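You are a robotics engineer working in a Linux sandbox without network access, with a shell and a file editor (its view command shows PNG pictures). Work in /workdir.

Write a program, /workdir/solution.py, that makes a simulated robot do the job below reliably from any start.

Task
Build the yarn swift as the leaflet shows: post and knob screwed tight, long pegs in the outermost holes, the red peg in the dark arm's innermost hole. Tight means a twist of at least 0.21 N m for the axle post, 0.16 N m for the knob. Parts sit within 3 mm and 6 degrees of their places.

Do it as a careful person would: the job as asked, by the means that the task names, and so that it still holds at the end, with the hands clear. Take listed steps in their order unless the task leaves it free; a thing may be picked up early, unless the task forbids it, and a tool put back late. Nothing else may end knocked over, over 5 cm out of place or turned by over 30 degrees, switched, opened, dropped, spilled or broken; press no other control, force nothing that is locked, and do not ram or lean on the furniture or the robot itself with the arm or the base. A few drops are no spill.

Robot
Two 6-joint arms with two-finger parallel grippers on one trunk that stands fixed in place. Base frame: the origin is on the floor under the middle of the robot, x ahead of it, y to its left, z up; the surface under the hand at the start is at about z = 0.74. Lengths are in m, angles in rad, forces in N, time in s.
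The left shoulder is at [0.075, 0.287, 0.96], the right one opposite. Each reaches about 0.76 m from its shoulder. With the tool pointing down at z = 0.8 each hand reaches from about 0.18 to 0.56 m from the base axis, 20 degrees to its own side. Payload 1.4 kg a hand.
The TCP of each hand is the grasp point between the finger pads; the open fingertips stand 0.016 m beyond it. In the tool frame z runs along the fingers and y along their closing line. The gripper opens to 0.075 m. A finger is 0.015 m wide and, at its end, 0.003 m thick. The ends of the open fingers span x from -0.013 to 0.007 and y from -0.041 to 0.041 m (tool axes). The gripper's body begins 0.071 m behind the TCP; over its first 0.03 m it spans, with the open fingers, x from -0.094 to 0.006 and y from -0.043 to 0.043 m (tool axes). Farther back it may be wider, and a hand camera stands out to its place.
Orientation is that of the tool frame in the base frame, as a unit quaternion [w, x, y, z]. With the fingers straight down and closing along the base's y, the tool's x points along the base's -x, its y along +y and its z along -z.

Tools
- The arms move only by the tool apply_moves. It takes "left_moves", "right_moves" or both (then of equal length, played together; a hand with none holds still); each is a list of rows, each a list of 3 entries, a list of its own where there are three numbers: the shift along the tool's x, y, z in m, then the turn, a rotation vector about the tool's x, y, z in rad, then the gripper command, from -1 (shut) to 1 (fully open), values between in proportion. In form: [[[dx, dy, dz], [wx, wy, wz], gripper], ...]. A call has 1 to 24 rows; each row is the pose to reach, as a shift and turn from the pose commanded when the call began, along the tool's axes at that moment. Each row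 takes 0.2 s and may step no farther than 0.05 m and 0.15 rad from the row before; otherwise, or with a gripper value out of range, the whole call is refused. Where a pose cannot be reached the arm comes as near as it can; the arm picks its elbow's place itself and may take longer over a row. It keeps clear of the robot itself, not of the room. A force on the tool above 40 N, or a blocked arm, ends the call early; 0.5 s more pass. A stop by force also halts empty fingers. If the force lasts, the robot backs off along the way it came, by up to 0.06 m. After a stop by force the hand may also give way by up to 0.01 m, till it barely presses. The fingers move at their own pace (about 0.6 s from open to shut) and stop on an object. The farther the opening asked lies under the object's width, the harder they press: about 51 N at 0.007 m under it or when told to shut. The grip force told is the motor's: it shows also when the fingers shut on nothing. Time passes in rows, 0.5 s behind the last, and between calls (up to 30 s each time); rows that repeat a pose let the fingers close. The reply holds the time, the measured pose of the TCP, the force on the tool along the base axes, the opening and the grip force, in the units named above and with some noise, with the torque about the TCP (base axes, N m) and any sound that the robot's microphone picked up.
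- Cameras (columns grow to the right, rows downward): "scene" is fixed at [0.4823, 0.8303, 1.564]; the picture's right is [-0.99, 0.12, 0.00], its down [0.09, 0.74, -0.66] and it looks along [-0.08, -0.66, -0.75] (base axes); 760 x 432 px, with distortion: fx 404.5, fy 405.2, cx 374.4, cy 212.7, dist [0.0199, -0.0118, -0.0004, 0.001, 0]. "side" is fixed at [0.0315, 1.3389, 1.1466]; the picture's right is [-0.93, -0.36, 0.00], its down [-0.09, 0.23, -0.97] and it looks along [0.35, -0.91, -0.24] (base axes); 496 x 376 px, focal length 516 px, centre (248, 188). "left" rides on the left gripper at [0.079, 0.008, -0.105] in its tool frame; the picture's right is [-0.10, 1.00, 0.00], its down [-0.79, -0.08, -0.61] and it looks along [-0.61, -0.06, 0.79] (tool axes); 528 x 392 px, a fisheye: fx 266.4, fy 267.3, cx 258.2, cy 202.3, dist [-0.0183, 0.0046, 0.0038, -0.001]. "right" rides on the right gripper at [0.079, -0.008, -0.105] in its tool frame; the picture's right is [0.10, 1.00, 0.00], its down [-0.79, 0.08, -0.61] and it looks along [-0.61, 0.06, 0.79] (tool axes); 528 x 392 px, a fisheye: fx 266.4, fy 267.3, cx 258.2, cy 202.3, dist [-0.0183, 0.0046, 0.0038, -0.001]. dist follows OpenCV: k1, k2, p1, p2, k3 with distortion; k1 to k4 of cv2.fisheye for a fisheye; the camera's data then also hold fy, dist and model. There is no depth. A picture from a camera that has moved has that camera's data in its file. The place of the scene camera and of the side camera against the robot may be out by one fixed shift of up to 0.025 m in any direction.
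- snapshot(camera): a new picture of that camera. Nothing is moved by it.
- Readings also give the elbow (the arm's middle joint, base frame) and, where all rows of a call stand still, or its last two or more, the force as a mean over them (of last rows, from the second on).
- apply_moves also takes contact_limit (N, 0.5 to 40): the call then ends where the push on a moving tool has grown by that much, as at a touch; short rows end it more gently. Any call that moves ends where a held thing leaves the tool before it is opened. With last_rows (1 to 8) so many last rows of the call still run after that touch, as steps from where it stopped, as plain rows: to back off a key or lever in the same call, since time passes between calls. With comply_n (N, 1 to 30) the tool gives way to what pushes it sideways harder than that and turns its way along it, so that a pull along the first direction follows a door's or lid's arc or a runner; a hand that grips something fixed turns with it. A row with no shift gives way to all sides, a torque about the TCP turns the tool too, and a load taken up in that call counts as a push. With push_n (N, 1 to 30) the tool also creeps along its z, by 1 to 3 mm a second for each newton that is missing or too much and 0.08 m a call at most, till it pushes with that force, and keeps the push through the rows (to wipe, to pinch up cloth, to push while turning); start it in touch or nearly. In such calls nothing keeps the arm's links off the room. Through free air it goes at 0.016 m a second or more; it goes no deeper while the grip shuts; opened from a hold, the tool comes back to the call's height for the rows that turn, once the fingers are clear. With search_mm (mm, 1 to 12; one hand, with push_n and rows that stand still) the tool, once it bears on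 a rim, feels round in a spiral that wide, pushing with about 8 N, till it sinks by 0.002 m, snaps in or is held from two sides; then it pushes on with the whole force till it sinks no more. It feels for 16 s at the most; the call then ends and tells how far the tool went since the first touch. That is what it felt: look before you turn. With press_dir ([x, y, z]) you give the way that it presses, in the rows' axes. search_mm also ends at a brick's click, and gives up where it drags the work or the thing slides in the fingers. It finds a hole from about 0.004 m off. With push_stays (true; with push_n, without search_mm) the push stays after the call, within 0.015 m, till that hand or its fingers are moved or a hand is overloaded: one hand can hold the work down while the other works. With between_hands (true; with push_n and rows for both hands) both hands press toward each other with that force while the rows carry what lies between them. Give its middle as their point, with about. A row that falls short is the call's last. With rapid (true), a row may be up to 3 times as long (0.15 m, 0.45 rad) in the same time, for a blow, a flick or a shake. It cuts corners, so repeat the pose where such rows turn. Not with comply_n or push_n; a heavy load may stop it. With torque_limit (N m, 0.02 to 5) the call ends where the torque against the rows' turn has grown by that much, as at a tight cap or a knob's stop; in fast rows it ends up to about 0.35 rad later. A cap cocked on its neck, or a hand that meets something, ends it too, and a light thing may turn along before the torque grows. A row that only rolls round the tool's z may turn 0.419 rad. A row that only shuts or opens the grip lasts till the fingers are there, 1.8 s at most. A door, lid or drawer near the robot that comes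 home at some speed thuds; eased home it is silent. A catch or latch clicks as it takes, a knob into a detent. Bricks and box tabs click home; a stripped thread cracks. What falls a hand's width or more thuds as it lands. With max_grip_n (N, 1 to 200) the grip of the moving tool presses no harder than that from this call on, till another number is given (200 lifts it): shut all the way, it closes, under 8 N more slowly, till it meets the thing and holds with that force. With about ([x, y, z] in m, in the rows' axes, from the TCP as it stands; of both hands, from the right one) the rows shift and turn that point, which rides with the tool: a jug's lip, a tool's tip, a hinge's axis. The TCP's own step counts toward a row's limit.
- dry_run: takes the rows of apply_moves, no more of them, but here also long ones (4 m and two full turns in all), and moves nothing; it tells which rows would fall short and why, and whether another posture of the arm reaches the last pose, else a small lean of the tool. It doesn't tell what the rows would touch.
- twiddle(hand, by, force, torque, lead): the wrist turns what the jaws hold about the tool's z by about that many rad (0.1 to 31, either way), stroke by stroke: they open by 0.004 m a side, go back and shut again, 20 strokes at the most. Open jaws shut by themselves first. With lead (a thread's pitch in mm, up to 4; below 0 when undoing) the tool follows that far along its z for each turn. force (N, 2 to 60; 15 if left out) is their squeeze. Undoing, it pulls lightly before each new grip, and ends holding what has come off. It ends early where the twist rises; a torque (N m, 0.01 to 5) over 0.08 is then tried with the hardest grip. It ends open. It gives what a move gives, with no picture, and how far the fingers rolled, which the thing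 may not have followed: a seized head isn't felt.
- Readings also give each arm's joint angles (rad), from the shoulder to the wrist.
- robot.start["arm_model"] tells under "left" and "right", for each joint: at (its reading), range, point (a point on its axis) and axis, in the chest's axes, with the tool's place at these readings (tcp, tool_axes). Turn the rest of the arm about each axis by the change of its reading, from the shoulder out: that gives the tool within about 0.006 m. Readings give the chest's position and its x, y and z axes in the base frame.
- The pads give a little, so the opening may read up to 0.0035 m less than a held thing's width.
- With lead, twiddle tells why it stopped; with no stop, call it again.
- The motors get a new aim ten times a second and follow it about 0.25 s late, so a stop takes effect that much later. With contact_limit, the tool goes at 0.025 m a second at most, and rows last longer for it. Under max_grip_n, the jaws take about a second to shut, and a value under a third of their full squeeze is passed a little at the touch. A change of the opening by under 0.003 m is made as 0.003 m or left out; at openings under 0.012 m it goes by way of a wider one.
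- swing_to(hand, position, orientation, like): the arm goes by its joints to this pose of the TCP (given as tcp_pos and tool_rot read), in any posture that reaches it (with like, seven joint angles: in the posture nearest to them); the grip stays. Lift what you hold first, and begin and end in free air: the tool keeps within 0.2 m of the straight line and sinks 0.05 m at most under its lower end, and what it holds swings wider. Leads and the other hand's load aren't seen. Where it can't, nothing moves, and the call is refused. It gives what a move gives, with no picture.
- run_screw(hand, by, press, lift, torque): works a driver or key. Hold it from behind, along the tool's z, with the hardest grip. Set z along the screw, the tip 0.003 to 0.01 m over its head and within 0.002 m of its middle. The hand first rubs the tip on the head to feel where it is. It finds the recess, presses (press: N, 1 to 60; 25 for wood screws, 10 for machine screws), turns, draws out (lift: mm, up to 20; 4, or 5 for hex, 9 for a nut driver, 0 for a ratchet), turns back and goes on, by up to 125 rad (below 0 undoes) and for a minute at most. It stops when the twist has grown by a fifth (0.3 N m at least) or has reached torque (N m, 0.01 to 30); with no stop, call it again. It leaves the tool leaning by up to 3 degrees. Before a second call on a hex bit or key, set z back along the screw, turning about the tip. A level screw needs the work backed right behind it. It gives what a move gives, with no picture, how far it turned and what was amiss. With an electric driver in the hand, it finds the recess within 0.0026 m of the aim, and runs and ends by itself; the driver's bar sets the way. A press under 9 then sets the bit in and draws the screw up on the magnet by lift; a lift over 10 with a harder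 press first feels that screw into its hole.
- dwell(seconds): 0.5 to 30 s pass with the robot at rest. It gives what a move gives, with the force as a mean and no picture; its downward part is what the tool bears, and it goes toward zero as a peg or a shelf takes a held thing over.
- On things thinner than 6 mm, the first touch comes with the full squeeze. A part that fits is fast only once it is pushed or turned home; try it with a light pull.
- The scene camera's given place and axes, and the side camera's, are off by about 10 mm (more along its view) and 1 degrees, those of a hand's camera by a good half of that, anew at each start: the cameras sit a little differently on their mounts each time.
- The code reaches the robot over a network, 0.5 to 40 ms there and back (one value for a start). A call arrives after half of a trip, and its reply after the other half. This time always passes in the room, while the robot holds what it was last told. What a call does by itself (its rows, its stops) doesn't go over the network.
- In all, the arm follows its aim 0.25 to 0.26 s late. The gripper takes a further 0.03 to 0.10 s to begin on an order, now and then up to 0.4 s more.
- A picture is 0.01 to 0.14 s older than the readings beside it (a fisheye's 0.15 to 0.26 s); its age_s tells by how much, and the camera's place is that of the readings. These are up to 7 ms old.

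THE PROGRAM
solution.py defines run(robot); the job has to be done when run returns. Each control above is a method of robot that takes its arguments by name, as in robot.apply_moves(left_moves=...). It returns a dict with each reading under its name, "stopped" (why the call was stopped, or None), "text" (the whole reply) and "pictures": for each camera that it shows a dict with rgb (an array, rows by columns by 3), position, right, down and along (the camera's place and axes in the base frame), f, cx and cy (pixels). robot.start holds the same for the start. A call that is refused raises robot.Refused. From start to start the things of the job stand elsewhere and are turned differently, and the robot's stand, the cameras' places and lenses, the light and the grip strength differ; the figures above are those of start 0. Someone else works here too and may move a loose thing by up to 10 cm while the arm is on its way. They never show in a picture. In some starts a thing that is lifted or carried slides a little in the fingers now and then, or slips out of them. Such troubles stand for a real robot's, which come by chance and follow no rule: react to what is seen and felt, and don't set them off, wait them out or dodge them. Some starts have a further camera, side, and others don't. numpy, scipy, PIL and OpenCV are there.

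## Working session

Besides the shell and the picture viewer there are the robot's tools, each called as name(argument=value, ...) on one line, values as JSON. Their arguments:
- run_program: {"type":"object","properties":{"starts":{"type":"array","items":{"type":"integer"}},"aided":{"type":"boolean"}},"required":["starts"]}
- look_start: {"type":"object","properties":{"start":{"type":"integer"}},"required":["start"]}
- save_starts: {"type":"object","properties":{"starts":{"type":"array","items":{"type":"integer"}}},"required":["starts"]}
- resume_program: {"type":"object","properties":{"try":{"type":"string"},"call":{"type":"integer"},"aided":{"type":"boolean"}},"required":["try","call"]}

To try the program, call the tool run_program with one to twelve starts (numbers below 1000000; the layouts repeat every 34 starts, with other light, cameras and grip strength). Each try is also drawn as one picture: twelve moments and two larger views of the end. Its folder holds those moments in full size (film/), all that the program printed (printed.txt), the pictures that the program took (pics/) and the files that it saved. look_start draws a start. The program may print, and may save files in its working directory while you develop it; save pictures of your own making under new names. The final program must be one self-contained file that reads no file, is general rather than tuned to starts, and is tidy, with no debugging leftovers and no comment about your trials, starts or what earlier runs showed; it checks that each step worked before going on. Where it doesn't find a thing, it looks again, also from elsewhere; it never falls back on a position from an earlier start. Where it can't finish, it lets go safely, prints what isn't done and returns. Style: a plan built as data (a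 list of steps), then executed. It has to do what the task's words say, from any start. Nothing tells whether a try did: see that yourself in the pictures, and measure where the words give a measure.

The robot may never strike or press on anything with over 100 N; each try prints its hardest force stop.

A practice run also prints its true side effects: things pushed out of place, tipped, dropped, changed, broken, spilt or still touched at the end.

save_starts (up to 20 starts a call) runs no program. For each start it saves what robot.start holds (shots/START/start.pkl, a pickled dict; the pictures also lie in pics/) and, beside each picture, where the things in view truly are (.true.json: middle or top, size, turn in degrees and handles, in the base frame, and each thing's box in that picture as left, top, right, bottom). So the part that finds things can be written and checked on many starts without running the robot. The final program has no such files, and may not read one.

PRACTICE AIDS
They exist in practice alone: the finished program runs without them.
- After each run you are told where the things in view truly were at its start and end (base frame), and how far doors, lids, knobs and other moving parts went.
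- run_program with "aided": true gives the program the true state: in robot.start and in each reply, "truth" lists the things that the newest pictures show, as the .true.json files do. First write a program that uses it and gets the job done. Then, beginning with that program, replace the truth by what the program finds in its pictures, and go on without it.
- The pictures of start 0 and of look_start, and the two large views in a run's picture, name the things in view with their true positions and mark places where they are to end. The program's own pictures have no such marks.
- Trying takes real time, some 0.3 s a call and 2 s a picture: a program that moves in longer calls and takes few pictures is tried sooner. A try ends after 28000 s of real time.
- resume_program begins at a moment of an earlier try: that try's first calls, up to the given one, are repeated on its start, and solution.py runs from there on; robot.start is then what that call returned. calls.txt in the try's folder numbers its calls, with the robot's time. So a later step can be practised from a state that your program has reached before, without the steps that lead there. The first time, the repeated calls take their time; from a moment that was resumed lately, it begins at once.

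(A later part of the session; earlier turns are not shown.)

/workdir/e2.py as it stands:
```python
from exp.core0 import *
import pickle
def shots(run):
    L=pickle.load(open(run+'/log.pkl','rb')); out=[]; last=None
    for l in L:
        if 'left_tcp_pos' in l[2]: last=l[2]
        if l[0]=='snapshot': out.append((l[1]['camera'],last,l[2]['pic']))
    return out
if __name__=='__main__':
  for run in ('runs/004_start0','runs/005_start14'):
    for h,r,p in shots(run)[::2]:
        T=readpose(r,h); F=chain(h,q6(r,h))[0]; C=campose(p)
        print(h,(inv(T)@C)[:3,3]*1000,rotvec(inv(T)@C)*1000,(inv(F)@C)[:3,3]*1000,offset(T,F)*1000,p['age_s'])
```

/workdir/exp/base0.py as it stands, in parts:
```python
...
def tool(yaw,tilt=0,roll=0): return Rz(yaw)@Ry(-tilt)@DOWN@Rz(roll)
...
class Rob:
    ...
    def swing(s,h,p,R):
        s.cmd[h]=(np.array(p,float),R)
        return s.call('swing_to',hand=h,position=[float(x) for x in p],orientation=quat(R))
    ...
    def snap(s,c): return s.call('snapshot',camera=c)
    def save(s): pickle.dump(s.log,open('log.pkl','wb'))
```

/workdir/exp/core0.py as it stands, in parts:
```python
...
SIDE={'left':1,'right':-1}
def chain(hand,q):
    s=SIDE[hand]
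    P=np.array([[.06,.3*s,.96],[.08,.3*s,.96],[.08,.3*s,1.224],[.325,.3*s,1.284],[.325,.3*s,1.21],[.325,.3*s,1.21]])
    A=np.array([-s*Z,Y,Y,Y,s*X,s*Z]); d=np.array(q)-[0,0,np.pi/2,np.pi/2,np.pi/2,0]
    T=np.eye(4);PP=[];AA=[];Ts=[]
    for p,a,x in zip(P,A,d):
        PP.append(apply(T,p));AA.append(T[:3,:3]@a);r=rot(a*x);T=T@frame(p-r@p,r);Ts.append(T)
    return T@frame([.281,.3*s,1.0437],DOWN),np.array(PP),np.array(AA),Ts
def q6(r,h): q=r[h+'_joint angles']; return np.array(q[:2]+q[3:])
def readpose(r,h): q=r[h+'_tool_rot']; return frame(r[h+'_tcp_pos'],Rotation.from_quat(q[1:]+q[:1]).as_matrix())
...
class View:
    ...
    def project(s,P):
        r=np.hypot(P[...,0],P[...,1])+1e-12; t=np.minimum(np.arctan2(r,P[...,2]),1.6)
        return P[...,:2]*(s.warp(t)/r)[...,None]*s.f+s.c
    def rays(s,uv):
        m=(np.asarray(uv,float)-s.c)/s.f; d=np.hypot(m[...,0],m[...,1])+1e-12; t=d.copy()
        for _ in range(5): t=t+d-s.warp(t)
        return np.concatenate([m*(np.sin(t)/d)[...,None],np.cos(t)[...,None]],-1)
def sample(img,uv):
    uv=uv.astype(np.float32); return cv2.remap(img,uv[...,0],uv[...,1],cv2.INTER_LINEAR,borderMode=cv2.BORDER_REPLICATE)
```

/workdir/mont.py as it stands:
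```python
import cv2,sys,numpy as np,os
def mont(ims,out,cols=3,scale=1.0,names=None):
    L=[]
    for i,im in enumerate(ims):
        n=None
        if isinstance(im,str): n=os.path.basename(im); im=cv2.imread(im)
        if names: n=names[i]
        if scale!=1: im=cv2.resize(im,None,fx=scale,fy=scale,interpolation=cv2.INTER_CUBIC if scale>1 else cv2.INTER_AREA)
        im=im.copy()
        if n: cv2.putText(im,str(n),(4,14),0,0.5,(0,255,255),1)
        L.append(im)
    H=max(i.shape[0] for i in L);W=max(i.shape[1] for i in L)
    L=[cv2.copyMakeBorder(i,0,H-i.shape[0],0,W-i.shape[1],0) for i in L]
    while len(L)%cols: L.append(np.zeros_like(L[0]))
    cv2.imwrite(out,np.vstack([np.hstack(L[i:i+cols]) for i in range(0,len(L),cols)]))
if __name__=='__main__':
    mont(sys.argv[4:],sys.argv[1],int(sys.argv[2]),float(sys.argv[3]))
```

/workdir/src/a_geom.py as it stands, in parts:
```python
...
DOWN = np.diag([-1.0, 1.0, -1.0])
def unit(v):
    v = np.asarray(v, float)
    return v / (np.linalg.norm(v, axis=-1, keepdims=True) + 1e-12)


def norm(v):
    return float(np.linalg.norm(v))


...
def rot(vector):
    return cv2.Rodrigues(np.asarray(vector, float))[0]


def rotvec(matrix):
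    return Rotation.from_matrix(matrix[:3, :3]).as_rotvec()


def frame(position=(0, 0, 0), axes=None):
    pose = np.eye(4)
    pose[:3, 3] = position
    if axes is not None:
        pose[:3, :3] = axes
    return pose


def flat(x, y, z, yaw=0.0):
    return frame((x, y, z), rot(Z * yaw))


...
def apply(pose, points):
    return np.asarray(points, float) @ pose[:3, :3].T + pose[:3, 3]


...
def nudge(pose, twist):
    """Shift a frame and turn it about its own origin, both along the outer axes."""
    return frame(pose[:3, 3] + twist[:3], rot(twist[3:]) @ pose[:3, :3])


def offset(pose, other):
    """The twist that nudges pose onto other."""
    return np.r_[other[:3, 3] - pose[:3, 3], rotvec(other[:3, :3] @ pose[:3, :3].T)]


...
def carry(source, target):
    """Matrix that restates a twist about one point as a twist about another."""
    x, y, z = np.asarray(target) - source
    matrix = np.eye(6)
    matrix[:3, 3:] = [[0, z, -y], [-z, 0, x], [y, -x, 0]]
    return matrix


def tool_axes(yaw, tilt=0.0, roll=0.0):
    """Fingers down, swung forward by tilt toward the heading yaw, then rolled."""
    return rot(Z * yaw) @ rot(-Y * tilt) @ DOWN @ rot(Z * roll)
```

```bash
cd /workdir; cat > exp/models0.py <<'E'
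from exp.core0 import *
STEP=0.003
class Shape:
    """Edges (point, tangent, two face normals), round flanks and solids."""
    def __init__(s): s.rows=[]; s.tags=[]; s.flanks=[]; s.boxes=[]; s.cyls=[]; s.holes=[]
    def line(s,a,b,n1,n2,tag):
        a,b=np.array(a,float),np.array(b,float); L=norm(b-a); n=max(2,int(L/STEP))
        for t in (np.arange(n)+.5)/n: s.rows.append([a+t*(b-a),(b-a)/L,n1,n2]); s.tags.append(tag)
    def ring(s,x,z,r,up,tag,hole=False):
        n=max(14,int(6.28*r/STEP))
        for a in np.arange(n)*2*np.pi/n:
            o=np.array([np.cos(a),np.sin(a),0]); s.rows.append([[x,0,z]+r*o,np.cross(Z,o),up*Z,up*Z*0.999 if hole else o]); s.tags.append(tag)
    def done(s):
        s.P,s.T,s.N1,s.N2=np.array(s.rows,float).transpose(1,0,2); s.tags=np.array(s.tags); return s
def bar(L,W,H,nw=0,up=True,holes=(),stud=None):
    s=Shape(); l=L/2; w=W/2; n=nw/2
    if not nw: prof=[(-l,0),(l,0),(l,H),(-l,H)]
    elif up: prof=[(-l,0),(l,0),(l,H),(n,H),(n,H/2),(-n,H/2),(-n,H),(-l,H)]
    else: prof=[(-l,0),(-n,0),(-n,H/2),(n,H/2),(n,0),(l,0),(l,H),(-l,H)]
    pts=[np.array([x,0,z]) for x,z in prof]; N=[unit(np.cross(Y,pts[(i+1)%len(pts)]-pts[i]))*1 for i in range(len(pts))]
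    for i,a in enumerate(pts):
        b=pts[(i+1)%len(pts)]
        for sg in (1,-1): s.line(a+sg*w*Y,b+sg*w*Y,N[i],sg*Y,f'side{i}')
        s.line(a-w*Y,a+w*Y,N[i-1],N[i],f'x{i}')
    for x,r in holes: s.ring(x,H/2 if (up and nw and abs(x)<n) else H,r,1,f'hole{x:+.3f}',True)
    if nw:
        s.boxes=[((sg*(l+n)/2,0,H/2),((l-n)/2,w,H/2)) for sg in (1,-1)]+[((0,0,H/4 if up else H*.75),(n+.002,w,H/4))]
    else: s.boxes=[((0,0,H/2),(l,w,H/2))]
    if stud: s.cyls.append((0.004,H/2,stud)); 
    return s.done()
def lathe(segs,hole=None):
    s=Shape()
    for i,(r,z0,z1) in enumerate(segs):
        s.ring(0,z0,r,-1,f'bot{i}'); s.ring(0,z1,r,1,f'top{i}'); s.flanks.append((r,z0,z1,f'flank{i}')); s.cyls.append((r,z0,z1))
    if hole: s.ring(0,segs[-1][2],hole,1,'hole',True)
    return s.done()
H3=[(sg*x,0.005) for sg in (1,-1) for x in (0.19,0.165,0.14)]
SH={'swift base':bar(.3,.04,.024,.04,True,stud=.036),'cross foot':bar(.3,.04,.024,.04,False,[(0,.0045)]),
 'dark arm':bar(.42,.032,.02,.032,True,[(0,.0045)]+H3),'light arm':bar(.42,.032,.02,.032,False,[(0,.0045)]+H3),
 'peg holder':bar(.27,.05,.022),'glide washer':lathe([(.02,0,.008)],.0045),'knob':lathe([(.0167,0,.02)],.004),
 'long peg':lathe([(.008,.017,.10)]),'short peg':lathe([(.008,.017,.05)]),'axle post':lathe([(.015,0,.044),(.004,.044,.094)])}
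def truthpose(t):
    n=t['name']; c=t['centre']; y=np.radians(t['yaw'])
    if n=='axle post' and t['tilt']>45: return frame(c,rot(Z*y)@rot(Y*np.pi/2))@frame((0,0,-.047))
    if n=='peg holder': y+=np.pi/2
    return flat(c[0],c[1],t['foot_top_z'][0],y)
def samples(sh,eye):
    """eye in part frame -> P,T,outward,is_outline,tags"""
    v=eye-sh.P; f1=(v*sh.N1).sum(1)>0; f2=(v*sh.N2).sum(1)>0; k=f1|f2
    P=[sh.P[k]];T=[sh.T[k]];O=[(sh.N1+sh.N2)[k]];S=[(f1^f2)[k]];G=[sh.tags[k]]
    hole=np.char.startswith(G[0],'hole'); O[0][hole]=np.cross(T[0][hole],Z)
    d=np.hypot(*eye[:2])
    for r,z0,z1,tag in sh.flanks:
        if d<=r: continue
        n=max(2,int((z1-z0)/STEP)); z=z0+(np.arange(n)+.5)/n*(z1-z0)
        for sg in (1,-1):
            a=math.atan2(eye[1],eye[0])+sg*math.acos(r/d); o=np.array([np.cos(a),np.sin(a),0])
            P.append(r*o+z[:,None]*Z);T.append(np.tile(Z,(n,1)));O.append(np.tile(o,(n,1)));S.append(np.ones(n,bool));G.append(np.array([tag]*n))
    return [np.concatenate(x) for x in (P,T,O,S,G)]
def blocked(sh,eye,P,m=0.0004):
    d=P-eye; out=np.zeros(len(P),bool); d=np.where(np.abs(d)<1e-9,1e-9,d)
    for c,h in sh.boxes:
        a=(np.array(c)-h+m-eye)/d; b=(np.array(c)+h-m-eye)/d
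        t0=np.minimum(a,b).max(1); t1=np.maximum(a,b).min(1); out|=(t0<t1)&(t0<1)&(t1>0)
    for r,z0,z1 in sh.cyls:
        A=(d[:,:2]**2).sum(1); B=d[:,:2]@eye[:2]; D=B*B-A*(eye[:2]@eye[:2]-(r-m)**2); q=np.sqrt(np.maximum(D,0))
        a=(z0+m-eye[2])/d[:,2]; b=(z1-m-eye[2])/d[:,2]
        t0=np.maximum((-B-q)/A,np.minimum(a,b)); t1=np.minimum((-B+q)/A,np.maximum(a,b)); out|=(D>0)&(t0<t1)&(t0<1)&(t1>0)
    return out
def handmask(v,hand):
    l=np.log(v.img+6); sat=l.max(2)-l.min(2); g=v.img.mean(2)
    m=((np.abs(v.blue)<0.2)&(g<105)); m[:160]=0
    m=ndimage.binary_opening(m,iterations=1); lab,n=ndimage.label(m); k=lab[370,264] or np.bincount(lab[330:].ravel())[1:].argmax()+1
    m=ndimage.binary_dilation(ndimage.binary_fill_holes(lab==k),iterations=4)
    yy,xx=np.mgrid[:392,:528]; m|=np.hypot(xx-v.c[0],yy-v.c[1])>255; m|=(yy>320)|(yy<3)|(xx<3)|(xx>524)
    return m
def measure(v,C,objs,R,which=None):
    """-> list per object of dict(P(part frame), m (plane normal, camera frame), ...)"""
    out=[]
    for i,(sh,T) in enumerate(objs):
        if which is not None and i not in which: out.append(None); continue
        M=inv(C)@T; eye=inv(M)[:3,3]; P,Tn,O,S,G=samples(sh,eye)
        Pc=apply(M,P); uv=v.project(Pc); k=(uv[:,0]>0)&(uv[:,0]<527)&(uv[:,1]>0)&(uv[:,1]<391)&(Pc[:,2]>0)
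        k[k]=~v.mask[uv[k,1].astype(int),uv[k,0].astype(int)]
        if R>3: k&=S
        for sh2,T2 in objs:
            if k.any(): k[k]=~blocked(sh2,apply(inv(T2),C[:3,3]),apply(inv(T2)@T,P[k]))
        if k.sum()<5: out.append(None); continue
        P,Tn,O,S,G,Pc,uv=[x[k] for x in (P,Tn,O,S,G,Pc,uv)]
        t=v.project(apply(M,P+Tn*1e-4))-uv; sp=np.linalg.norm(t,axis=1)*STEP/1e-4; t=unit(t); n=np.c_[-t[:,1],t[:,0]]
        o=v.project(apply(M,P+O*1e-4))-uv; n*=np.sign((n*o).sum(1)+1e-12)[:,None]
        ss=np.arange(-R-1.5,R+1.51,0.5); pts=uv[:,None]+ss[None,:,None]*n[:,None]
        if R>3:
            b=np.clip(sample(v.blue,pts),-0.1,0.3); g=b[:,4:]-b[:,:-4]; g=np.maximum(g,0); thr=0.08
        else:
            I=sample(v.img,pts); g=np.linalg.norm(I[:,3:-1]-I[:,1:-3],axis=2); thr=8
        so=ss[2:-2]; sc=g*np.exp(-0.5*(so/(R*0.9))**2); pk=(g[:,1:-1]>=g[:,:-2])&(g[:,1:-1]>=g[:,2:])
        j=(sc[:,1:-1]*pk).argmax(1)+1; ar=np.arange(len(j)); a,b,c=g[ar,j-1],g[ar,j],g[ar,j+1]
        ok=pk[ar,j-1]&(b>thr); d=so[j]+0.25*np.clip((a-c)/np.minimum(a-2*b+c,-1e-6),-1,1)
        ray=v.rays(uv+d[:,None]*n); m=unit(np.cross(ray,Tn@M[:3,:3].T)); m*=np.sign(((v.rays(uv+(d[:,None]+1)*n)-ray)*m).sum(1))[:,None]
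        out.append(dict(P=P[ok],m=m[ok],w=np.minimum(1,sp/3)[ok],G=G[ok],d=d[ok],uv=uv,hit=(uv+d[:,None]*n)[ok],S=S[ok],O=O[ok]))
    return out
def pair(ms,C,T,scale):
    Pw=apply(T,ms['P']); rel=Pw-C[:3,3]; dist=np.linalg.norm(rel,axis=1); g=ms['m']@C[:3,:3].T*(266/dist)[:,None]
    r=(g*rel).sum(1); w=ms['w']/(1+(r/scale)**2)**2
    return r,w,np.c_[g,np.cross(rel,g)],np.c_[g,np.cross(Pw-T[:3,3],g)]
def fitcam(v,C,objs,Rs=(30,30,20,14,8,5,2,2)):
    C0=C
    for R in Rs:
        ms=measure(v,C,objs,R)
        for it in range(4):
            W=np.diag([1/.01**2]*3+[1/.1**2]*3)*(R*R/4); H=W.copy(); b=W@offset(C,C0)
            for m,(sh,T) in zip(ms,objs):
                if m is None: continue
                r,w,Jc,Jo=pair(m,C,T,max(1,R/2)); H+=Jc.T@(Jc*w[:,None]); b+=Jc.T@(w*r)
            C=nudge(C,np.linalg.solve(H,b))
    return C
def draw(v,ms,k=2):
    im=cv2.resize(v.rgb[...,::-1],None,fx=k,fy=k,interpolation=cv2.INTER_CUBIC)
    for m in ms:
        if m is None: continue
        for p in m['uv']: cv2.circle(im,tuple(np.round(((p+.5)*k-.5)*16).astype(int)),10,(0,255,0),-1,cv2.LINE_AA,4)
    return im
E
cat > e3.py <<'E'
from exp.models0 import *
from e2 import shots
from mont import mont
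import json,glob
def truth(s):
    th={}
    for f in glob.glob(f'shots/{s}/pics/*.true.json'):
        for t in json.load(open(f))['things']: th[(t['name'],tuple(t['centre']))]=t
    return [t for t in th.values() if t['name'] in SH]
if __name__=='__main__':
  objs=[(SH[t['name']],truthpose(t)) for t in truth(0)]
  ims=[]
  for i,(h,r,p) in enumerate(shots('runs/004_start0')):
    v=View(p); v.mask=handmask(v,h); C=fitcam(v,v.given,objs); e=offset(v.given,C); T=readpose(r,h)
    print(i,e[:3]*1000,np.degrees(e[3:]),'tcp',(carry(C[:3,3],T[:3,3])@e)[:3]*1000,q6(r,h))
    if i in (1,8,20,22): ims.append(draw(v,measure(v,C,objs,2)))
  mont(ims,'v/a.png',2,0.9)
E
python3 e3.py
```

```text
0 [-0.045 -0.481  9.434] [ 2.182  0.259 -0.951] tcp [-0.664  2.566  8.842] [0.29  0.307 1.66  1.175 1.571 0.293]
1 [-0.099 -1.364  5.977] [ 2.134  0.135 -1.14 ] tcp [-0.471  1.205  5.584] [0.286 0.335 1.63  1.176 1.571 0.288]
2 [ 0.341 -0.177  5.88 ] [ 2.162  0.226 -1.005] tcp [-0.214  2.689  5.331] [0.29  0.321 1.656 1.175 1.571 0.288]
3 [ 0.562 -1.916  5.927] [ 2.15   0.292 -1.17 ] tcp [-0.103  0.673  5.35 ] [0.271 0.305 1.67  1.171 1.571 0.272]
4 [0.421 0.306 6.158] [ 2.15   0.192 -0.945] tcp [-0.073  3.213  5.625] [0.286 0.307 1.667 1.171 1.571 0.284]
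5 [ 0.657 -0.207  5.561] [ 2.129  0.086 -0.922] tcp [0.382 2.668 5.196] [0.29  0.309 1.644 1.194 1.571 0.288]
6 [ 0.378 -0.027  6.151] [ 2.171  0.25  -0.93 ] tcp [-0.221  2.939  5.548] [0.29  0.309 1.662 1.175 1.571 0.288]
7 [-0.012 -1.143 10.702] [ 2.198  0.357 -1.132] tcp [-0.851  1.719  9.977] [0.286 0.403 1.866 0.867 1.571 0.288]
8 [0.901 2.271 7.692] [1.558 0.275 0.14 ] tcp [0.509 5.479 5.746] [ 0.386  0.401  1.885  0.864  1.571 -0.405]
9 [0.559 4.739 8.678] [1.385 0.597 0.627] tcp [0.283 7.466 6.691] [ 0.456  0.328  1.981  0.834  1.571 -1.04 ]
10 [0.131 0.454 6.042] [ 2.11   0.15  -2.102] tcp [-0.445  1.665  5.55 ] [0.293 0.401 1.873 0.869 1.571 0.288]
11 [ 0.385 -2.44   3.223] [ 2.614  0.894 -2.319] tcp [0.896 0.058 4.761] [0.211 0.335 1.97  0.841 1.571 1.004]
12 [ 1.336 -4.15  -0.193] [ 2.75   1.507 -2.826] tcp [2.688 0.32  3.505] [0.192 0.237 2.105 0.806 1.571 1.688]
13 [0.254 0.248 5.043] [ 2.062 -0.223 -0.662] tcp [0.606 3.307 5.109] [0.286 0.398 1.873 0.869 1.571 0.293]
14 [-6.78  -3.211  4.756] [ 2.025  1.455 -0.525] tcp [-8.609 -1.829  1.532] [0.138 0.377 1.913 0.449 1.618 0.127]
15 [-8.296 -0.95   0.473] [ 2.275  2.231 -0.047] tcp [-8.997 -0.352 -5.177] [ 0.138  0.344  2.149 -0.143  1.662  0.103]
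16 [-7.989 -0.953 -5.628] [1.843 2.529 0.761] tcp [ -6.067  -0.516 -11.739] [ 0.145  0.337  2.262 -0.661  1.703  0.056]
17 [0. 0. 0.] [0. 0. 0.] tcp [0. 0. 0.] [ 0.15   0.134  2.269 -0.653  1.717  0.028]
18 [0. 0. 0.] [0. 0. 0.] tcp [0. 0. 0.] [ 0.134  0.318  2.133 -0.801  1.705  0.014]
19 [ 0.079 -8.446  4.586] [ 1.576 -0.214 -0.908] tcp [ 0.909 -7.468  5.797] [-0.25   0.522  1.545  0.869  1.58   0.049]
20 [0.356 0.478 7.295] [ 1.818  0.833 -0.89 ] tcp [-1.012  2.798  6.673] [0.014 0.649 1.646 0.836 1.574 0.309]
21 [-4.169 -4.205  3.174] [ 1.256  1.232 -0.28 ] tcp [-5.441 -3.527  0.454] [-0.22   0.586  1.81   0.262  1.468 -0.195]
22 [  0.98  -11.92    1.322] [ 0.988  2.393 -0.828] tcp [  0.423 -11.698   1.299] [-0.379  0.682  1.609  0.489  1.929  0.752]
23 [2.661 2.394 4.843] [ 2.274 -0.276  0.264] tcp [3.229 7.104 4.871] [0.41  0.463 1.915 0.759 1.578 0.415]
24 [4.679 5.333 6.413] [ 2.015 -0.752 -0.413] tcp [5.592 9.005 4.18 ] [ 0.932  0.463  1.861  0.812  1.571 -0.063]
25 [3.88  6.902 6.6  ] [ 1.581 -0.96  -0.901] tcp [4.533 9.458 5.02 ] [ 0.93   0.469  1.854  0.817  1.569 -0.065]
26 [4.054 6.555 6.647] [ 1.741 -0.896 -0.85 ] tcp [4.655 9.456 4.82 ] [ 0.932  0.468  1.855  0.813  1.569 -0.066]
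27 [3.997 5.791 6.507] [ 1.953 -0.915 -0.871] tcp [4.614 9.083 4.433] [ 0.932  0.468  1.855  0.813  1.569 -0.066]
28 [4.023 5.116 6.423] [ 2.122 -0.907 -0.842] tcp [4.674 8.755 4.143] [ 0.932  0.468  1.855  0.813  1.569 -0.066]
29 [4.091 5.718 6.628] [ 1.963 -0.894 -0.849] tcp [4.702 9.053 4.53 ] [ 0.932  0.468  1.855  0.813  1.569 -0.066]
```

View /workdir/v/a.png

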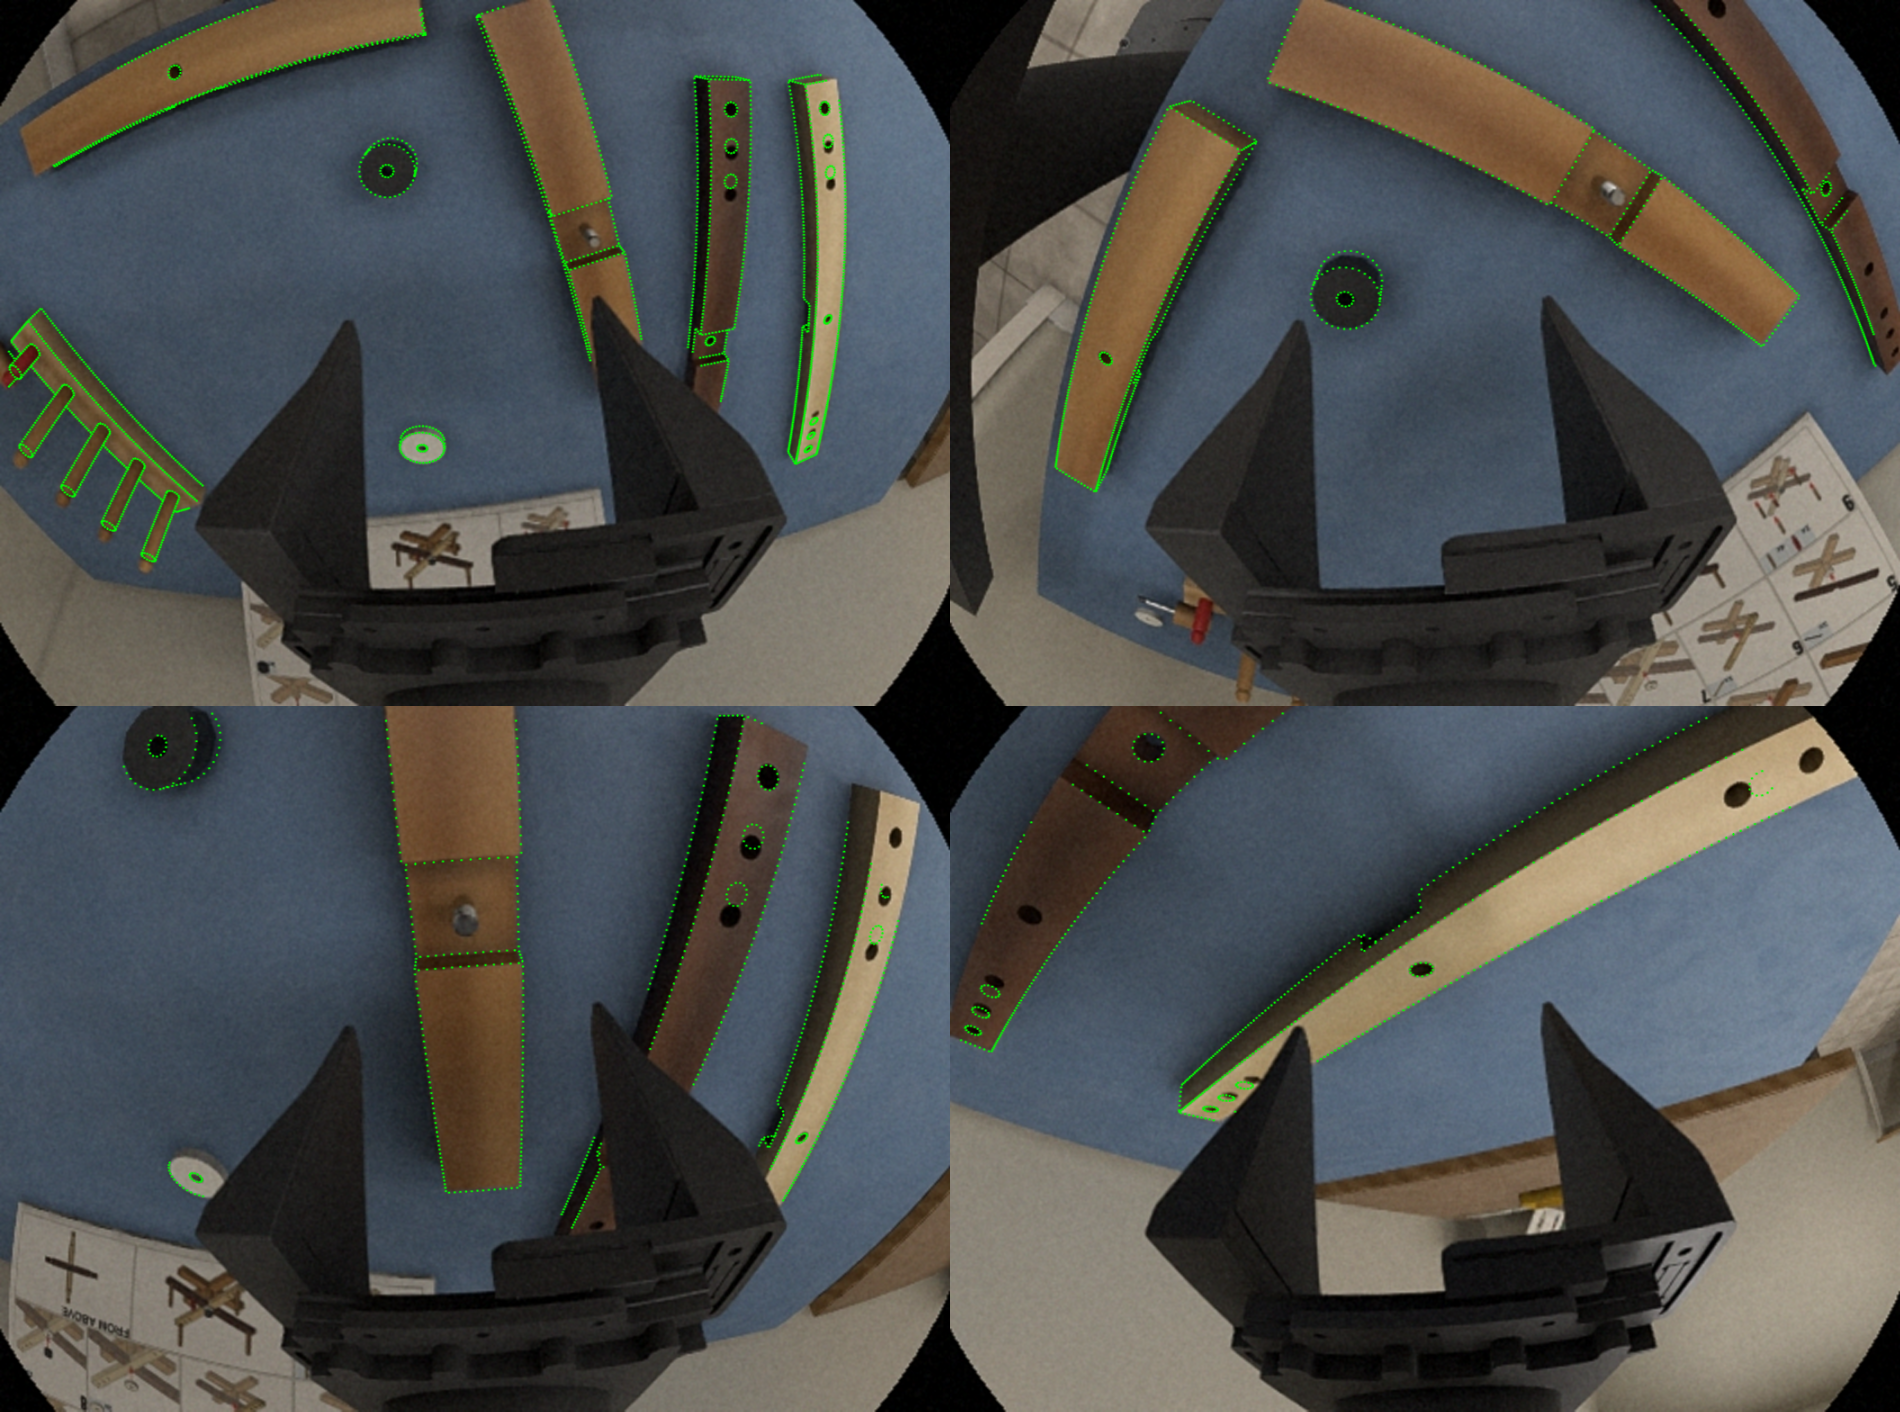

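```bash
cd /workdir; cat >> exp/core0.py <<'E'
LO=np.array([-2.58309,-1.53589,0.03491,-1.53589,0.03491,-2.05949]); HI=np.array([3.01942,2.05949,3.05433,1.53589,3.10669,2.05949])
def ik(hand,T):
    s=SIDE[hand]; W=T[:3,3]-0.1663*T[:3,2]-0.044*T[:3,0]-[.06,.3*s,.96]
    a=math.atan2(W[1],W[0]); R=rot(-Z*a)@T[:3,:3]; z=R[:,2]
    b=math.asin(max(-1,min(1,z[1]))); phi=math.atan2(-z[0],-z[2])
    x=math.hypot(W[0],W[1])-0.02+0.074*math.sin(phi); h=W[2]+0.074*math.cos(phi)
    l1,l2=.264,math.hypot(.245,.06); c=(x*x+h*h-l1*l1-l2*l2)/(2*l1*l2)
    if abs(c)>1: return None
    e=math.acos(c); q2=math.atan2(x,h)-math.atan2(l2*math.sin(e),l1+l2*c); q4=e+math.atan2(.06,.245)
    M=(rot(Y*phi)@rot(X*b)).T@R@DOWN
    return np.array([-s*a,q2,q4,phi+np.pi-q2-q4,np.pi/2+s*b,s*math.atan2(M[1,0],M[0,0])])
E
python3 - <<'E'
from exp.core0 import *
from e2 import shots
for h,r,p in shots('runs/005_start14')[::3]: print(ik(h,readpose(r,h))-q6(r,h))
E
cat > solution.py <<'E'
import sys; sys.path.insert(0,'/workdir')
from exp.base0 import *
from exp.core0 import *
def run(robot):
    b=Rob(robot); rng=np.random.default_rng(0)
    b.swing('right',[0.15,-0.6,0.98],tool(-1.3))
    h='left'; out=[]
    b.swing(h,[0.4,0.2,0.88],tool(0,0.2))
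    T0=readpose(b.last,h); p0,R0=b.cmd[h]
    t0=time.time()
    for i in range(500):
        while True:
            p=np.array([rng.uniform(.1,.36),rng.uniform(-.2,.55),rng.uniform(.75,1.0)])
            a=math.atan2(p[1]-.3,p[0]-.06)
            T=frame(p,tool_axes(a+rng.uniform(-1,1),rng.uniform(-.5,1),rng.uniform(-2,2))); q=ik(h,T)
            if q is not None and (q>LO+.02).all() and (q<HI-.02).all(): break
        r=robot.dry_run(left_moves=[[(R0.T@(p-p0)).tolist(),rotvec(R0.T@T[:3,:3]).tolist(),1]])
        out.append((T,q,{k:v for k,v in r.items() if k!='pictures'}))
        if i<12: print(r['text'])
    print(time.time()-t0)
    pickle.dump((p0,R0,out),open('dry.pkl','wb'))
E
```

```text
[ 0.     0.001 -0.002  0.003 -0.001  0.001]
[-0.    -0.001  0.001 -0.002  0.     0.   ]
[-0.    -0.001  0.003 -0.002 -0.002 -0.001]
[ 0.001  0.001  0.001 -0.002  0.002  0.001]
[ 0.001 -0.001 -0.     0.002  0.002  0.003]
[-0.    -0.002  0.002  0.    -0.     0.001]
[-0.001  0.001  0.     0.002 -0.001 -0.002]
[ 0.001 -0.001  0.     0.001 -0.    -0.001]
[-0.002 -0.    -0.001  0.001 -0.002 -0.001]
[-0.001 -0.     0.002 -0.001 -0.001 -0.001]
```

run_program(starts=[0])

```text
start 0: the program ran to its end; ended at 10 s after 502 calls; force stops 0; side effects: none; picture: runs/006_start0/film.png
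truly, at the start (base frame, m): swift base middle [0.398, 0.281, 0.758], turned -166.0 degrees; cross foot middle [0.247, 0.044, 0.752], turned 91.0 degrees; glide washer middle [0.589, 0.14, 0.744], turned 98.0 degrees; glide washer middle [0.385, -0.408, 0.744], turned 55.0 degrees; dark arm middle [0.505, 0.394, 0.75], turned 4.0 degrees; light arm middle [0.489, 0.517, 0.75], turned 16.0 degrees; long peg middle [0.466, -0.202, 0.803], turned -73.0 degrees; long peg middle [0.519, -0.185, 0.803], turned -73.0 degrees; long peg middle [0.571, -0.169, 0.803], turned -73.0 degrees; long peg middle [0.624, -0.153, 0.803], turned -73.0 degrees; short peg middle [0.414, -0.218, 0.779], turned -73.0 degrees; axle post middle [0.399, -0.309, 0.755], turned -166.0 degrees; knob middle [0.343, 0.161, 0.75], turned 155.0 degrees; peg holder middle [0.519, -0.185, 0.751], turned -73.0 degrees
truly, at the end (base frame, m): swift base middle [0.398, 0.281, 0.758], turned -166.0 degrees; cross foot middle [0.247, 0.044, 0.752], turned 91.0 degrees; glide washer middle [0.589, 0.14, 0.744], turned 98.0 degrees; glide washer middle [0.385, -0.408, 0.744], turned 55.0 degrees; dark arm middle [0.505, 0.394, 0.75], turned 4.0 degrees; light arm middle [0.489, 0.517, 0.75], turned 16.0 degrees; long peg middle [0.466, -0.202, 0.803], turned -73.0 degrees; long peg middle [0.519, -0.185, 0.803], turned -73.0 degrees; long peg middle [0.571, -0.169, 0.803], turned -73.0 degrees; long peg middle [0.624, -0.153, 0.803], turned -73.0 degrees; short peg middle [0.414, -0.218, 0.779], turned -73.0 degrees; axle post middle [0.399, -0.309, 0.755], turned -166.0 degrees; knob middle [0.343, 0.161, 0.75], turned 155.0 degrees; leaflet middle [0.794, 0.105, 0.873], turned -87.0 degrees;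 peg holder middle [0.519, -0.185, 0.751], turned -73.0 degrees
every row is in reach
left hand would fall short: row 1 (row 1: the arm would meet the robot's body; short by 0.074 m and 0.646 rad; no clear posture reaches the last pose from here)
every row is in reach
every row is in reach
every row is in reach
every row is in reach
left hand would fall short: row 1 (row 1: the arm would meet the robot's body; short by 0.101 m and 0.646 rad; no clear posture reaches the last pose from here; it does with the tool turned by [-0.209, 0.035, -0.157] rad about the base axes)
left hand would fall short: row 1 (row 1: the arm would meet the robot's body; short by 0.036 m and 0.175 rad; no clear posture reaches the last pose from here; it does with the tool turned by [0.07, 0.524, 0.017] rad about the base axes)
every row is in reach
every row is in reach
every row is in reach
every row is in reach
34.3688178062439
```

```bash
cd /workdir; cat > e4.py <<'E'
from exp.core0 import *
import pickle,collections,re
p0,R0,out=pickle.load(open('runs/006_start0/dry.pkl','rb'))
print(collections.Counter(re.sub(r'[-\d.]+','',o[2]['text'].split('; it does')[0]) for o in out)); print(out[1][2])
ok=np.array(['every row' in o[2]['text'] for o in out]); bad=np.array(['no clear posture' in o[2]['text'] and 'body' in o[2]['text'] for o in out])
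def sph(T,q,par):
    _,P,A,Ts=chain('left',q)
    cam=apply(T,[.079+par[0],.008,-.105+par[1]])
    L=[(cam,par[2])]+[(apply(T,[0,s*.04,0.01]),par[3]) for s in (1,-1)]
    L+=[(apply(T,[x,s*par[4],-.08]),par[5]) for s in (1,-1) for x in (0,-.088)]
    L+=[(apply(T,[-.044,0,z]),par[6]) for z in (-.12,-.166,-.2)]+[(P[3],par[7])]
    return L
def dist(par,T,q):
    d=[]
    for c,r in sph(T,q,par):
        e=np.array([c[0]-par[8],max(c[2]-par[9],par[10]-c[2])]); d.append(norm(np.maximum(e,0))+min(e.max(),0)-r)
    return np.array(d)
from scipy.optimize import least_squares
x0=np.array([0,0,.02,.005,.045,.01,.035,.04,.14,.92,.86])
def res(x):
    d=np.array([dist(x,T,q).min() for T,q,_ in out]); return np.r_[np.maximum(0,.001-d[ok])*1000,np.maximum(0,d[bad]+.001)*1000,(x-x0)*100]
r=least_squares(res,x0,loss='soft_l1',max_nfev=25); np.set_printoptions(precision=4); print(r.x)
for i,(T,q,_) in enumerate(out):
    d=dist(r.x,T,q)
    if (ok[i] and d.min()<0) or (bad[i] and d.min()>0): print(ok[i],d.argmin(),round(d.min(),4),T[:3,3],q)
print(ok.sum(),bad.sum())
E
time python3 e4.py
```

```text
Counter({'every row is in reach': 349, "left hand would fall short: row  (row : the arm would meet the robot's body; short by  m and  rad; no clear posture reaches the last pose from here)": 89, "left hand would fall short: row  (row : the arm would meet the robot's body; short by  m and  rad; no clear posture reaches the last pose from here": 50, "left hand would fall short: row  (row : the arm would meet the robot's body; short by  m and  rad; another posture of the arm reaches the last pose)": 11, 'left hand would fall short: row  (row : joint  at its end ( is at the shoulder); short by  m and  rad; no clear posture reaches the last pose from here)': 1})
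{'stopped': None, 'text': "left hand would fall short: row 1 (row 1: the arm would meet the robot's body; short by 0.074 m and 0.646 rad; no clear posture reaches the last pose from here)", 'left hand would fall short': "row 1 (row 1: the arm would meet the robot's body; short by 0.074 m and 0.646 rad; no clear posture reaches the last pose from here)"}
[-0.0566  0.0029 -0.0123 -0.0283  0.0326  0.0012  0.0285  0.0709  0.1666  0.9512  0.8586]
False 10 0.0001 [ 0.2052 -0.0511  0.7727] [ 1.2274  0.8236  1.522   0.8469  1.56   -0.4789]
True 5 -0.0048 [0.2145 0.5159 0.875 ] [-0.7957 -0.3698  2.677   0.4041  1.5727 -1.9763]
False 0 0.0015 [0.1461 0.0911 0.7657] [0.9906 0.6419 2.0573 0.7993 1.4773 0.6651]
True 10 -0.0184 [0.2935 0.4389 0.7847] [-0.0792  0.337   2.8405 -0.5633  2.1042 -1.2096]
True 1 -0.0044 [0.1355 0.0344 0.929 ] [ 1.1396 -0.0047  2.0333  1.103   1.5784  1.6922]
True 1 -0.0132 [0.1604 0.3616 0.9109] [-0.8684 -0.0792  2.3067  1.2868  1.522   0.7131]
False 1 0.0229 [0.1515 0.2772 0.9472] [-0.1532 -0.4949  2.3477  1.4979  1.6094  1.3497]
False 1 0.0072 [0.173 0.348 0.892] [-0.5655 -0.6456  2.5945  1.0541  1.6725  1.0027]
True 2 -0.0068 [0.1309 0.1202 0.9059] [ 0.806  -0.6342  2.6407  0.665   1.2492  0.5199]
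True 2 -0.0075 [0.1374 0.3617 0.9172] [-0.4601 -0.2191  2.3557  1.2991  1.5501 -0.5864]
True 3 -0.0119 [0.1822 0.0825 0.8735] [ 0.7469 -0.5024  2.8549  0.0895  1.3282  1.0292]
False 5 0.0705 [0.246  0.248  0.9646] [ 0.2621 -0.8931  2.5226  0.7687  1.5186 -0.1523]
True 1 -0.0095 [0.1656 0.4177 0.9111] [-0.8748 -0.0493  2.1969  1.2464  1.7438  0.9095]
True 3 -0.0016 [0.1954 0.4314 0.8762] [-0.8725 -0.1695  2.3945  0.8123  1.4319 -0.0886]
True 6 -0.0012 [ 0.2433 -0.0697  0.8466] [ 1.0293  0.2444  2.4579 -0.4483  1.1706 -0.8856]
True 2 -0.0071 [0.1422 0.0204 0.9201] [ 1.5269 -0.132   2.2635  0.5827  1.8788 -0.4832]
False 5 0.0011 [ 0.1352 -0.1151  0.8806] [ 1.4398  0.5312  1.5405  0.7964  1.6215 -0.2738]
True 8 -0.0636 [0.169  0.5065 0.778 ] [-1.354   0.6241  2.0479  0.9246  1.4501  1.296 ]
False 3 0.0171 [0.1838 0.1626 0.7768] [0.6269 0.403  2.3428 0.7508 1.5975 1.3616]
False 2 0.0013 [ 0.1089 -0.1001  0.9582] [ 1.7108  0.0218  2.2203  0.0314  2.0833 -0.6324]
False 4 0.0202 [0.1876 0.2999 0.9751] [-1.3879 -0.4809  2.5765  1.4863  0.6515 -0.2571]
True 2 -0.0091 [0.1298 0.1605 0.9297] [ 1.9674 -0.3124  2.5236  1.0679  2.3318 -0.1132]
True 5 -0.0114 [0.2148 0.1047 0.8974] [ 1.2056 -0.5164  2.7207  0.212   2.0707  0.1276]
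True 1 -0.0117 [0.143  0.4013 0.9091] [-1.1224 -0.4924  2.4686  1.1281  1.5996  0.9448]
False 1 0.0022 [0.177  0.344  0.9219] [ 0.177  -0.8913  2.5996  1.2933  2.2052  1.7865]
False 2 0.001 [ 0.1289 -0.1748  0.882 ] [1.316  0.667  1.3611 0.7304 1.3132 0.2534]
False 10 0.0028 [0.2565 0.086  0.7523] [ 0.9674  0.4808  2.2516  0.5045  1.5674 -1.9452]
True 6 -0.0123 [ 0.2279 -0.1771  0.8515] [ 1.2981  0.5257  1.8891 -0.0571  1.6053 -0.6755]
False 3 0.0304 [0.2213 0.2271 0.8905] [ 0.3445 -0.5246  2.5673  0.7497  1.5728  0.3355]
False 1 0.0404 [0.1203 0.2685 0.9741] [ 0.1999 -0.6783  2.2927  1.5102  1.5604  0.4014]
False 1 0.0074 [0.1636 0.3609 0.8782] [-0.3083 -0.0501  2.3934  1.0774  1.791   0.2277]
False 8 0.0174 [0.2943 0.1729 0.8402] [ 0.7653 -0.1778  2.733   0.1038  2.2471  1.3437]
True 1 -0.0117 [0.1123 0.1109 0.9207] [ 1.8438 -0.6719  2.653   0.8803  2.4584  1.6846]
False 5 0.0079 [0.177  0.2751 0.9301] [ 1.5078 -1.4699  2.7255  1.356   2.3706  0.1345]
False 1 0.0158 [0.117  0.2631 0.9536] [ 0.2095 -0.8207  2.4075  1.4132  1.4665  0.1583]
True 10 -0.006 [ 0.2233 -0.1381  0.8309] [ 1.1605  0.4448  2.184  -0.2761  1.6639  1.1779]
True 3 -0.043 [0.1516 0.5086 0.8426] [-1.3856 -0.0132  2.4368  0.5395  1.3128  0.217 ]
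False 1 0.0055 [0.1235 0.2284 0.9571] [ 0.0539 -0.5708  2.3938  1.4328  1.0078 -0.5899]
False 2 0.0077 [0.106  0.4174 0.9539] [-0.4889 -0.8047  2.4782  1.2661  1.8798 -0.8496]
True 5 -0.0114 [0.2028 0.0933 0.8409] [ 0.9153 -0.2408  2.6833  0.1424  1.5478  0.2056]
True 10 -0.0148 [0.3181 0.3917 0.7795] [-0.3777  0.1138  2.8384 -0.4855  1.6122  0.3925]
False 3 0.0104 [0.1545 0.3491 0.8856] [-0.6002 -0.6853  2.6343  1.0162  1.605   0.4349]
False 2 0.0011 [0.1007 0.2511 0.939 ] [ 0.803  -0.5799  2.414   1.4105  1.6592  0.4591]
False 5 0.0198 [0.204  0.0744 0.8098] [ 1.0091  0.5367  1.9102  0.9067  1.4769 -0.4066]
False 10 0.0022 [0.2982 0.3212 0.7721] [-0.3786  0.1594  2.7493 -0.1786  1.2348  0.3322]
False 2 0.0122 [0.1842 0.285  0.9581] [ 0.4721 -0.9774  2.4726  1.2634  1.5798 -1.2442]
False 10 0.0211 [0.2065 0.4677 0.7574] [-0.5165  0.3345  2.5762  0.0848  2.0113 -0.0643]
True 4 -0.0052 [0.1931 0.5292 0.7831] [-0.9946  0.2213  2.4499  0.229   1.7961  0.5903]
True 4 -0.0094 [0.1649 0.524  0.9146] [-1.6339 -0.133   2.3979  0.6711  0.9475  0.6531]
False 6 0.0029 [0.2181 0.0687 0.7987] [ 1.1175  0.6322  1.8413  0.9433  1.6531 -0.6697]
True 10 -0.011 [0.3122 0.2177 0.7891] [-0.1449  0.2835  2.8134 -0.5618  0.7788 -0.0155]
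True 1 -0.0179 [0.1113 0.1308 0.8957] [0.9888 0.1915 2.1117 1.3356 1.5255 1.3258]
True 2 -0.0161 [ 0.1016 -0.0433  0.9095] [ 1.5968  0.5332  1.466   1.3449  1.6205 -1.2878]
False 10 0.0012 [0.2481 0.4898 0.7625] [-0.6228  0.2488  2.6443 -0.1917  1.8495  0.0312]
True 10 -0.0472 [0.2636 0.0374 0.7556] [ 0.8458  0.4267  2.6895 -0.7429  1.3626 -0.2975]
False 6 0.0143 [ 0.232  -0.1348  0.7818] [ 1.2269  1.3623  0.4366  1.4622  1.4997 -0.6655]
True 0 -0.0025 [0.2069 0.5271 0.8129] [-0.8942 -0.0492  2.6855  0.0088  1.5301 -0.8983]
349 139
real	0m21.134s
user	0m21.252s
sys	0m0.044s
```

```bash
cd /workdir; cat > solution.py <<'E'
import sys,re; sys.path.insert(0,'/workdir')
from exp.base0 import *
from exp.core0 import *
def run(robot):
    b=Rob(robot); rng=np.random.default_rng(0)
    b.swing('right',[0.15,-0.6,0.98],tool(-1.3))
    h='left'; out=[]
    b.swing(h,[0.33,0.0,0.88],tool(-1.2,0))
    p0,R0=b.cmd[h]
    row=lambda p,R:[(R0.T@(np.array(p)-p0)).tolist(),rotvec(R0.T@R).tolist(),1]
    for yaw in (0,-1.57,-2.6):
        line=[]
        for z in np.arange(.66,.99,.01):
            R=tool(yaw); lo,hi=0.08,0.34
            for _ in range(7):
                x=(lo+hi)/2
                r=robot.dry_run(left_moves=[row([.33,0,z],R),row([x,0,z],R)])
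                if 'every' in r['text']: hi=x
                else: lo=x; why=r['text']
            line.append(f"{z:.2f}:{hi:.3f}{'' if 'body' in why else 'J'}")
        print(yaw,' '.join(line))
    b.swing(h,[0.36,0.05,0.95],tool(0,0))
    b.swing('right',[0.36,-0.2,0.97],tool(1.2,0.9)); b.snap('right'); b.snap('side');b.snap('scene')
    b.swing(h,[0.36,0.05,0.95],tool(-1.57,0)); b.snap('right'); b.snap('side');b.snap('scene')
    b.save()
E
```

```text
(no output)
```

run_program(starts=[9], aided=true)

```text
start 9: the program ran to its end; ended at 19 s after 704 calls; force stops 1, the hardest at 75 N; side effects: none; picture: runs/007_start9/film.png
truly, at the start (base frame, m): swift base middle [0.484, 0.266, 0.758], turned -120.0 degrees; cross foot middle [0.278, 0.047, 0.752], turned 0.0 degrees; glide washer middle [0.211, 0.278, 0.744], turned -64.0 degrees; glide washer middle [0.352, 0.178, 0.744], turned 90.0 degrees; dark arm middle [0.356, 0.477, 0.75], turned 7.0 degrees; light arm middle [0.386, 0.597, 0.75], turned 3.0 degrees; long peg middle [0.227, -0.087, 0.803], turned -110.0 degrees; long peg middle [0.279, -0.106, 0.803], turned -110.0 degrees; long peg middle [0.331, -0.124, 0.803], turned -110.0 degrees; long peg middle [0.383, -0.143, 0.803], turned -110.0 degrees; short peg middle [0.175, -0.069, 0.779], turned -110.0 degrees; axle post middle [0.514, 0.043, 0.755], turned -10.0 degrees; knob middle [0.5, -0.082, 0.75], turned 37.0 degrees; peg holder middle [0.279, -0.106, 0.751], turned -110.0 degrees; leaflet middle [0.714, 0.3, 0.873], turned -90.0 degrees
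truly, at the end (base frame, m): swift base middle [0.484, 0.266, 0.758], turned -120.0 degrees; cross foot middle [0.278, 0.047, 0.752], turned 0.0 degrees; glide washer middle [0.211, 0.278, 0.744], turned -64.0 degrees; glide washer middle [0.352, 0.178, 0.744], turned 90.0 degrees; dark arm middle [0.356, 0.477, 0.75], turned 7.0 degrees; light arm middle [0.386, 0.597, 0.75], turned 3.0 degrees; long peg middle [0.227, -0.087, 0.803], turned -110.0 degrees; long peg middle [0.279, -0.106, 0.803], turned -110.0 degrees; long peg middle [0.331, -0.124, 0.803], turned -110.0 degrees; long peg middle [0.383, -0.143, 0.803], turned -110.0 degrees; short peg middle [0.175, -0.069, 0.779], turned -110.0 degrees; axle post middle [0.514, 0.043, 0.755], turned -10.0 degrees; knob middle [0.5, -0.082, 0.75], turned 37.0 degrees; peg holder middle [0.279, -0.106, 0.751], turned -110.0 degrees; leaflet middle [0.714, 0.3, 0.873], turned -90.0 degrees
0 0.66:0.249 0.67:0.261 0.68:0.265 0.69:0.265 0.70:0.265 0.71:0.265 0.72:0.265 0.73:0.265 0.74:0.261 0.75:0.253 0.76:0.169 0.77:0.169 0.78:0.169 0.79:0.169 0.80:0.169 0.81:0.169 0.82:0.169 0.83:0.169 0.84:0.169 0.85:0.169 0.86:0.169 0.87:0.169 0.88:0.086 0.89:0.086 0.90:0.086 0.91:0.086 0.92:0.086 0.93:0.086 0.94:0.086 0.95:0.086 0.96:0.086 0.97:0.086 0.98:0.086
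-1.57 0.66:0.190 0.67:0.190 0.68:0.192 0.69:0.192 0.70:0.192 0.71:0.206 0.72:0.206 0.73:0.224 0.74:0.224 0.75:0.224 0.76:0.224 0.77:0.224 0.78:0.224 0.79:0.224 0.80:0.224 0.81:0.222 0.82:0.218 0.83:0.214 0.84:0.210 0.85:0.206 0.86:0.204 0.87:0.202 0.88:0.082 0.89:0.082 0.90:0.082 0.91:0.082 0.92:0.082 0.93:0.082 0.94:0.082 0.95:0.082 0.96:0.082 0.97:0.082 0.98:0.340J
-2.6 0.66:0.228 0.67:0.228 0.68:0.228 0.69:0.249 0.70:0.249 0.71:0.255 0.72:0.261 0.73:0.275 0.74:0.275 0.75:0.275 0.76:0.275 0.77:0.275 0.78:0.275 0.79:0.275 0.80:0.273 0.81:0.261 0.82:0.240 0.83:0.226 0.84:0.216 0.85:0.206 0.86:0.198 0.87:0.190 0.88:0.094 0.89:0.094 0.90:0.094 0.91:0.094 0.92:0.094 0.93:0.094 0.94:0.094 0.95:0.094 0.96:0.094 0.97:0.094 0.98:0.094
```

```bash
cd /workdir; ls runs/007_start9/pics; grep -v dry runs/007_start9/calls.txt; python3 - <<'E'
import pickle,glob
from mont import mont
L=pickle.load(open('runs/007_start9/log.pkl','rb'))
for l in L: print(l[0],l[2]['stopped'])
f=sorted(glob.glob('runs/007_start9/pics/*.png'))[4:]
mont(f,'v/a.png',3,0.85)
E
```

```text
000_left.json
000_left.png
000_right.json
000_right.png
000_scene.json
000_scene.png
000_side.json
000_side.png
701_right.json
701_right.png
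702_side.json
702_side.png
703_scene.json
703_scene.png
705_right.json
705_right.png
706_side.json
706_side.png
707_scene.json
707_scene.png
1 1.3 s swing_to
2 2.5 s swing_to
696 16.7 s swing_to
697 17.8 s swing_to
698 17.8 s snapshot
699 17.9 s snapshot
700 17.9 s snapshot
701 19.1 s swing_to
702 19.1 s snapshot
703 19.2 s snapshot
704 19.2 s snapshot
swing_to stopped (right hand): the force on the tool passed its limit at 75 N (the readings are from after the stop); the commanded pose is now the measured one
swing_to None
swing_to None
swing_to None
snapshot None
snapshot None
snapshot None
swing_to None
snapshot None
snapshot None
snapshot None
```

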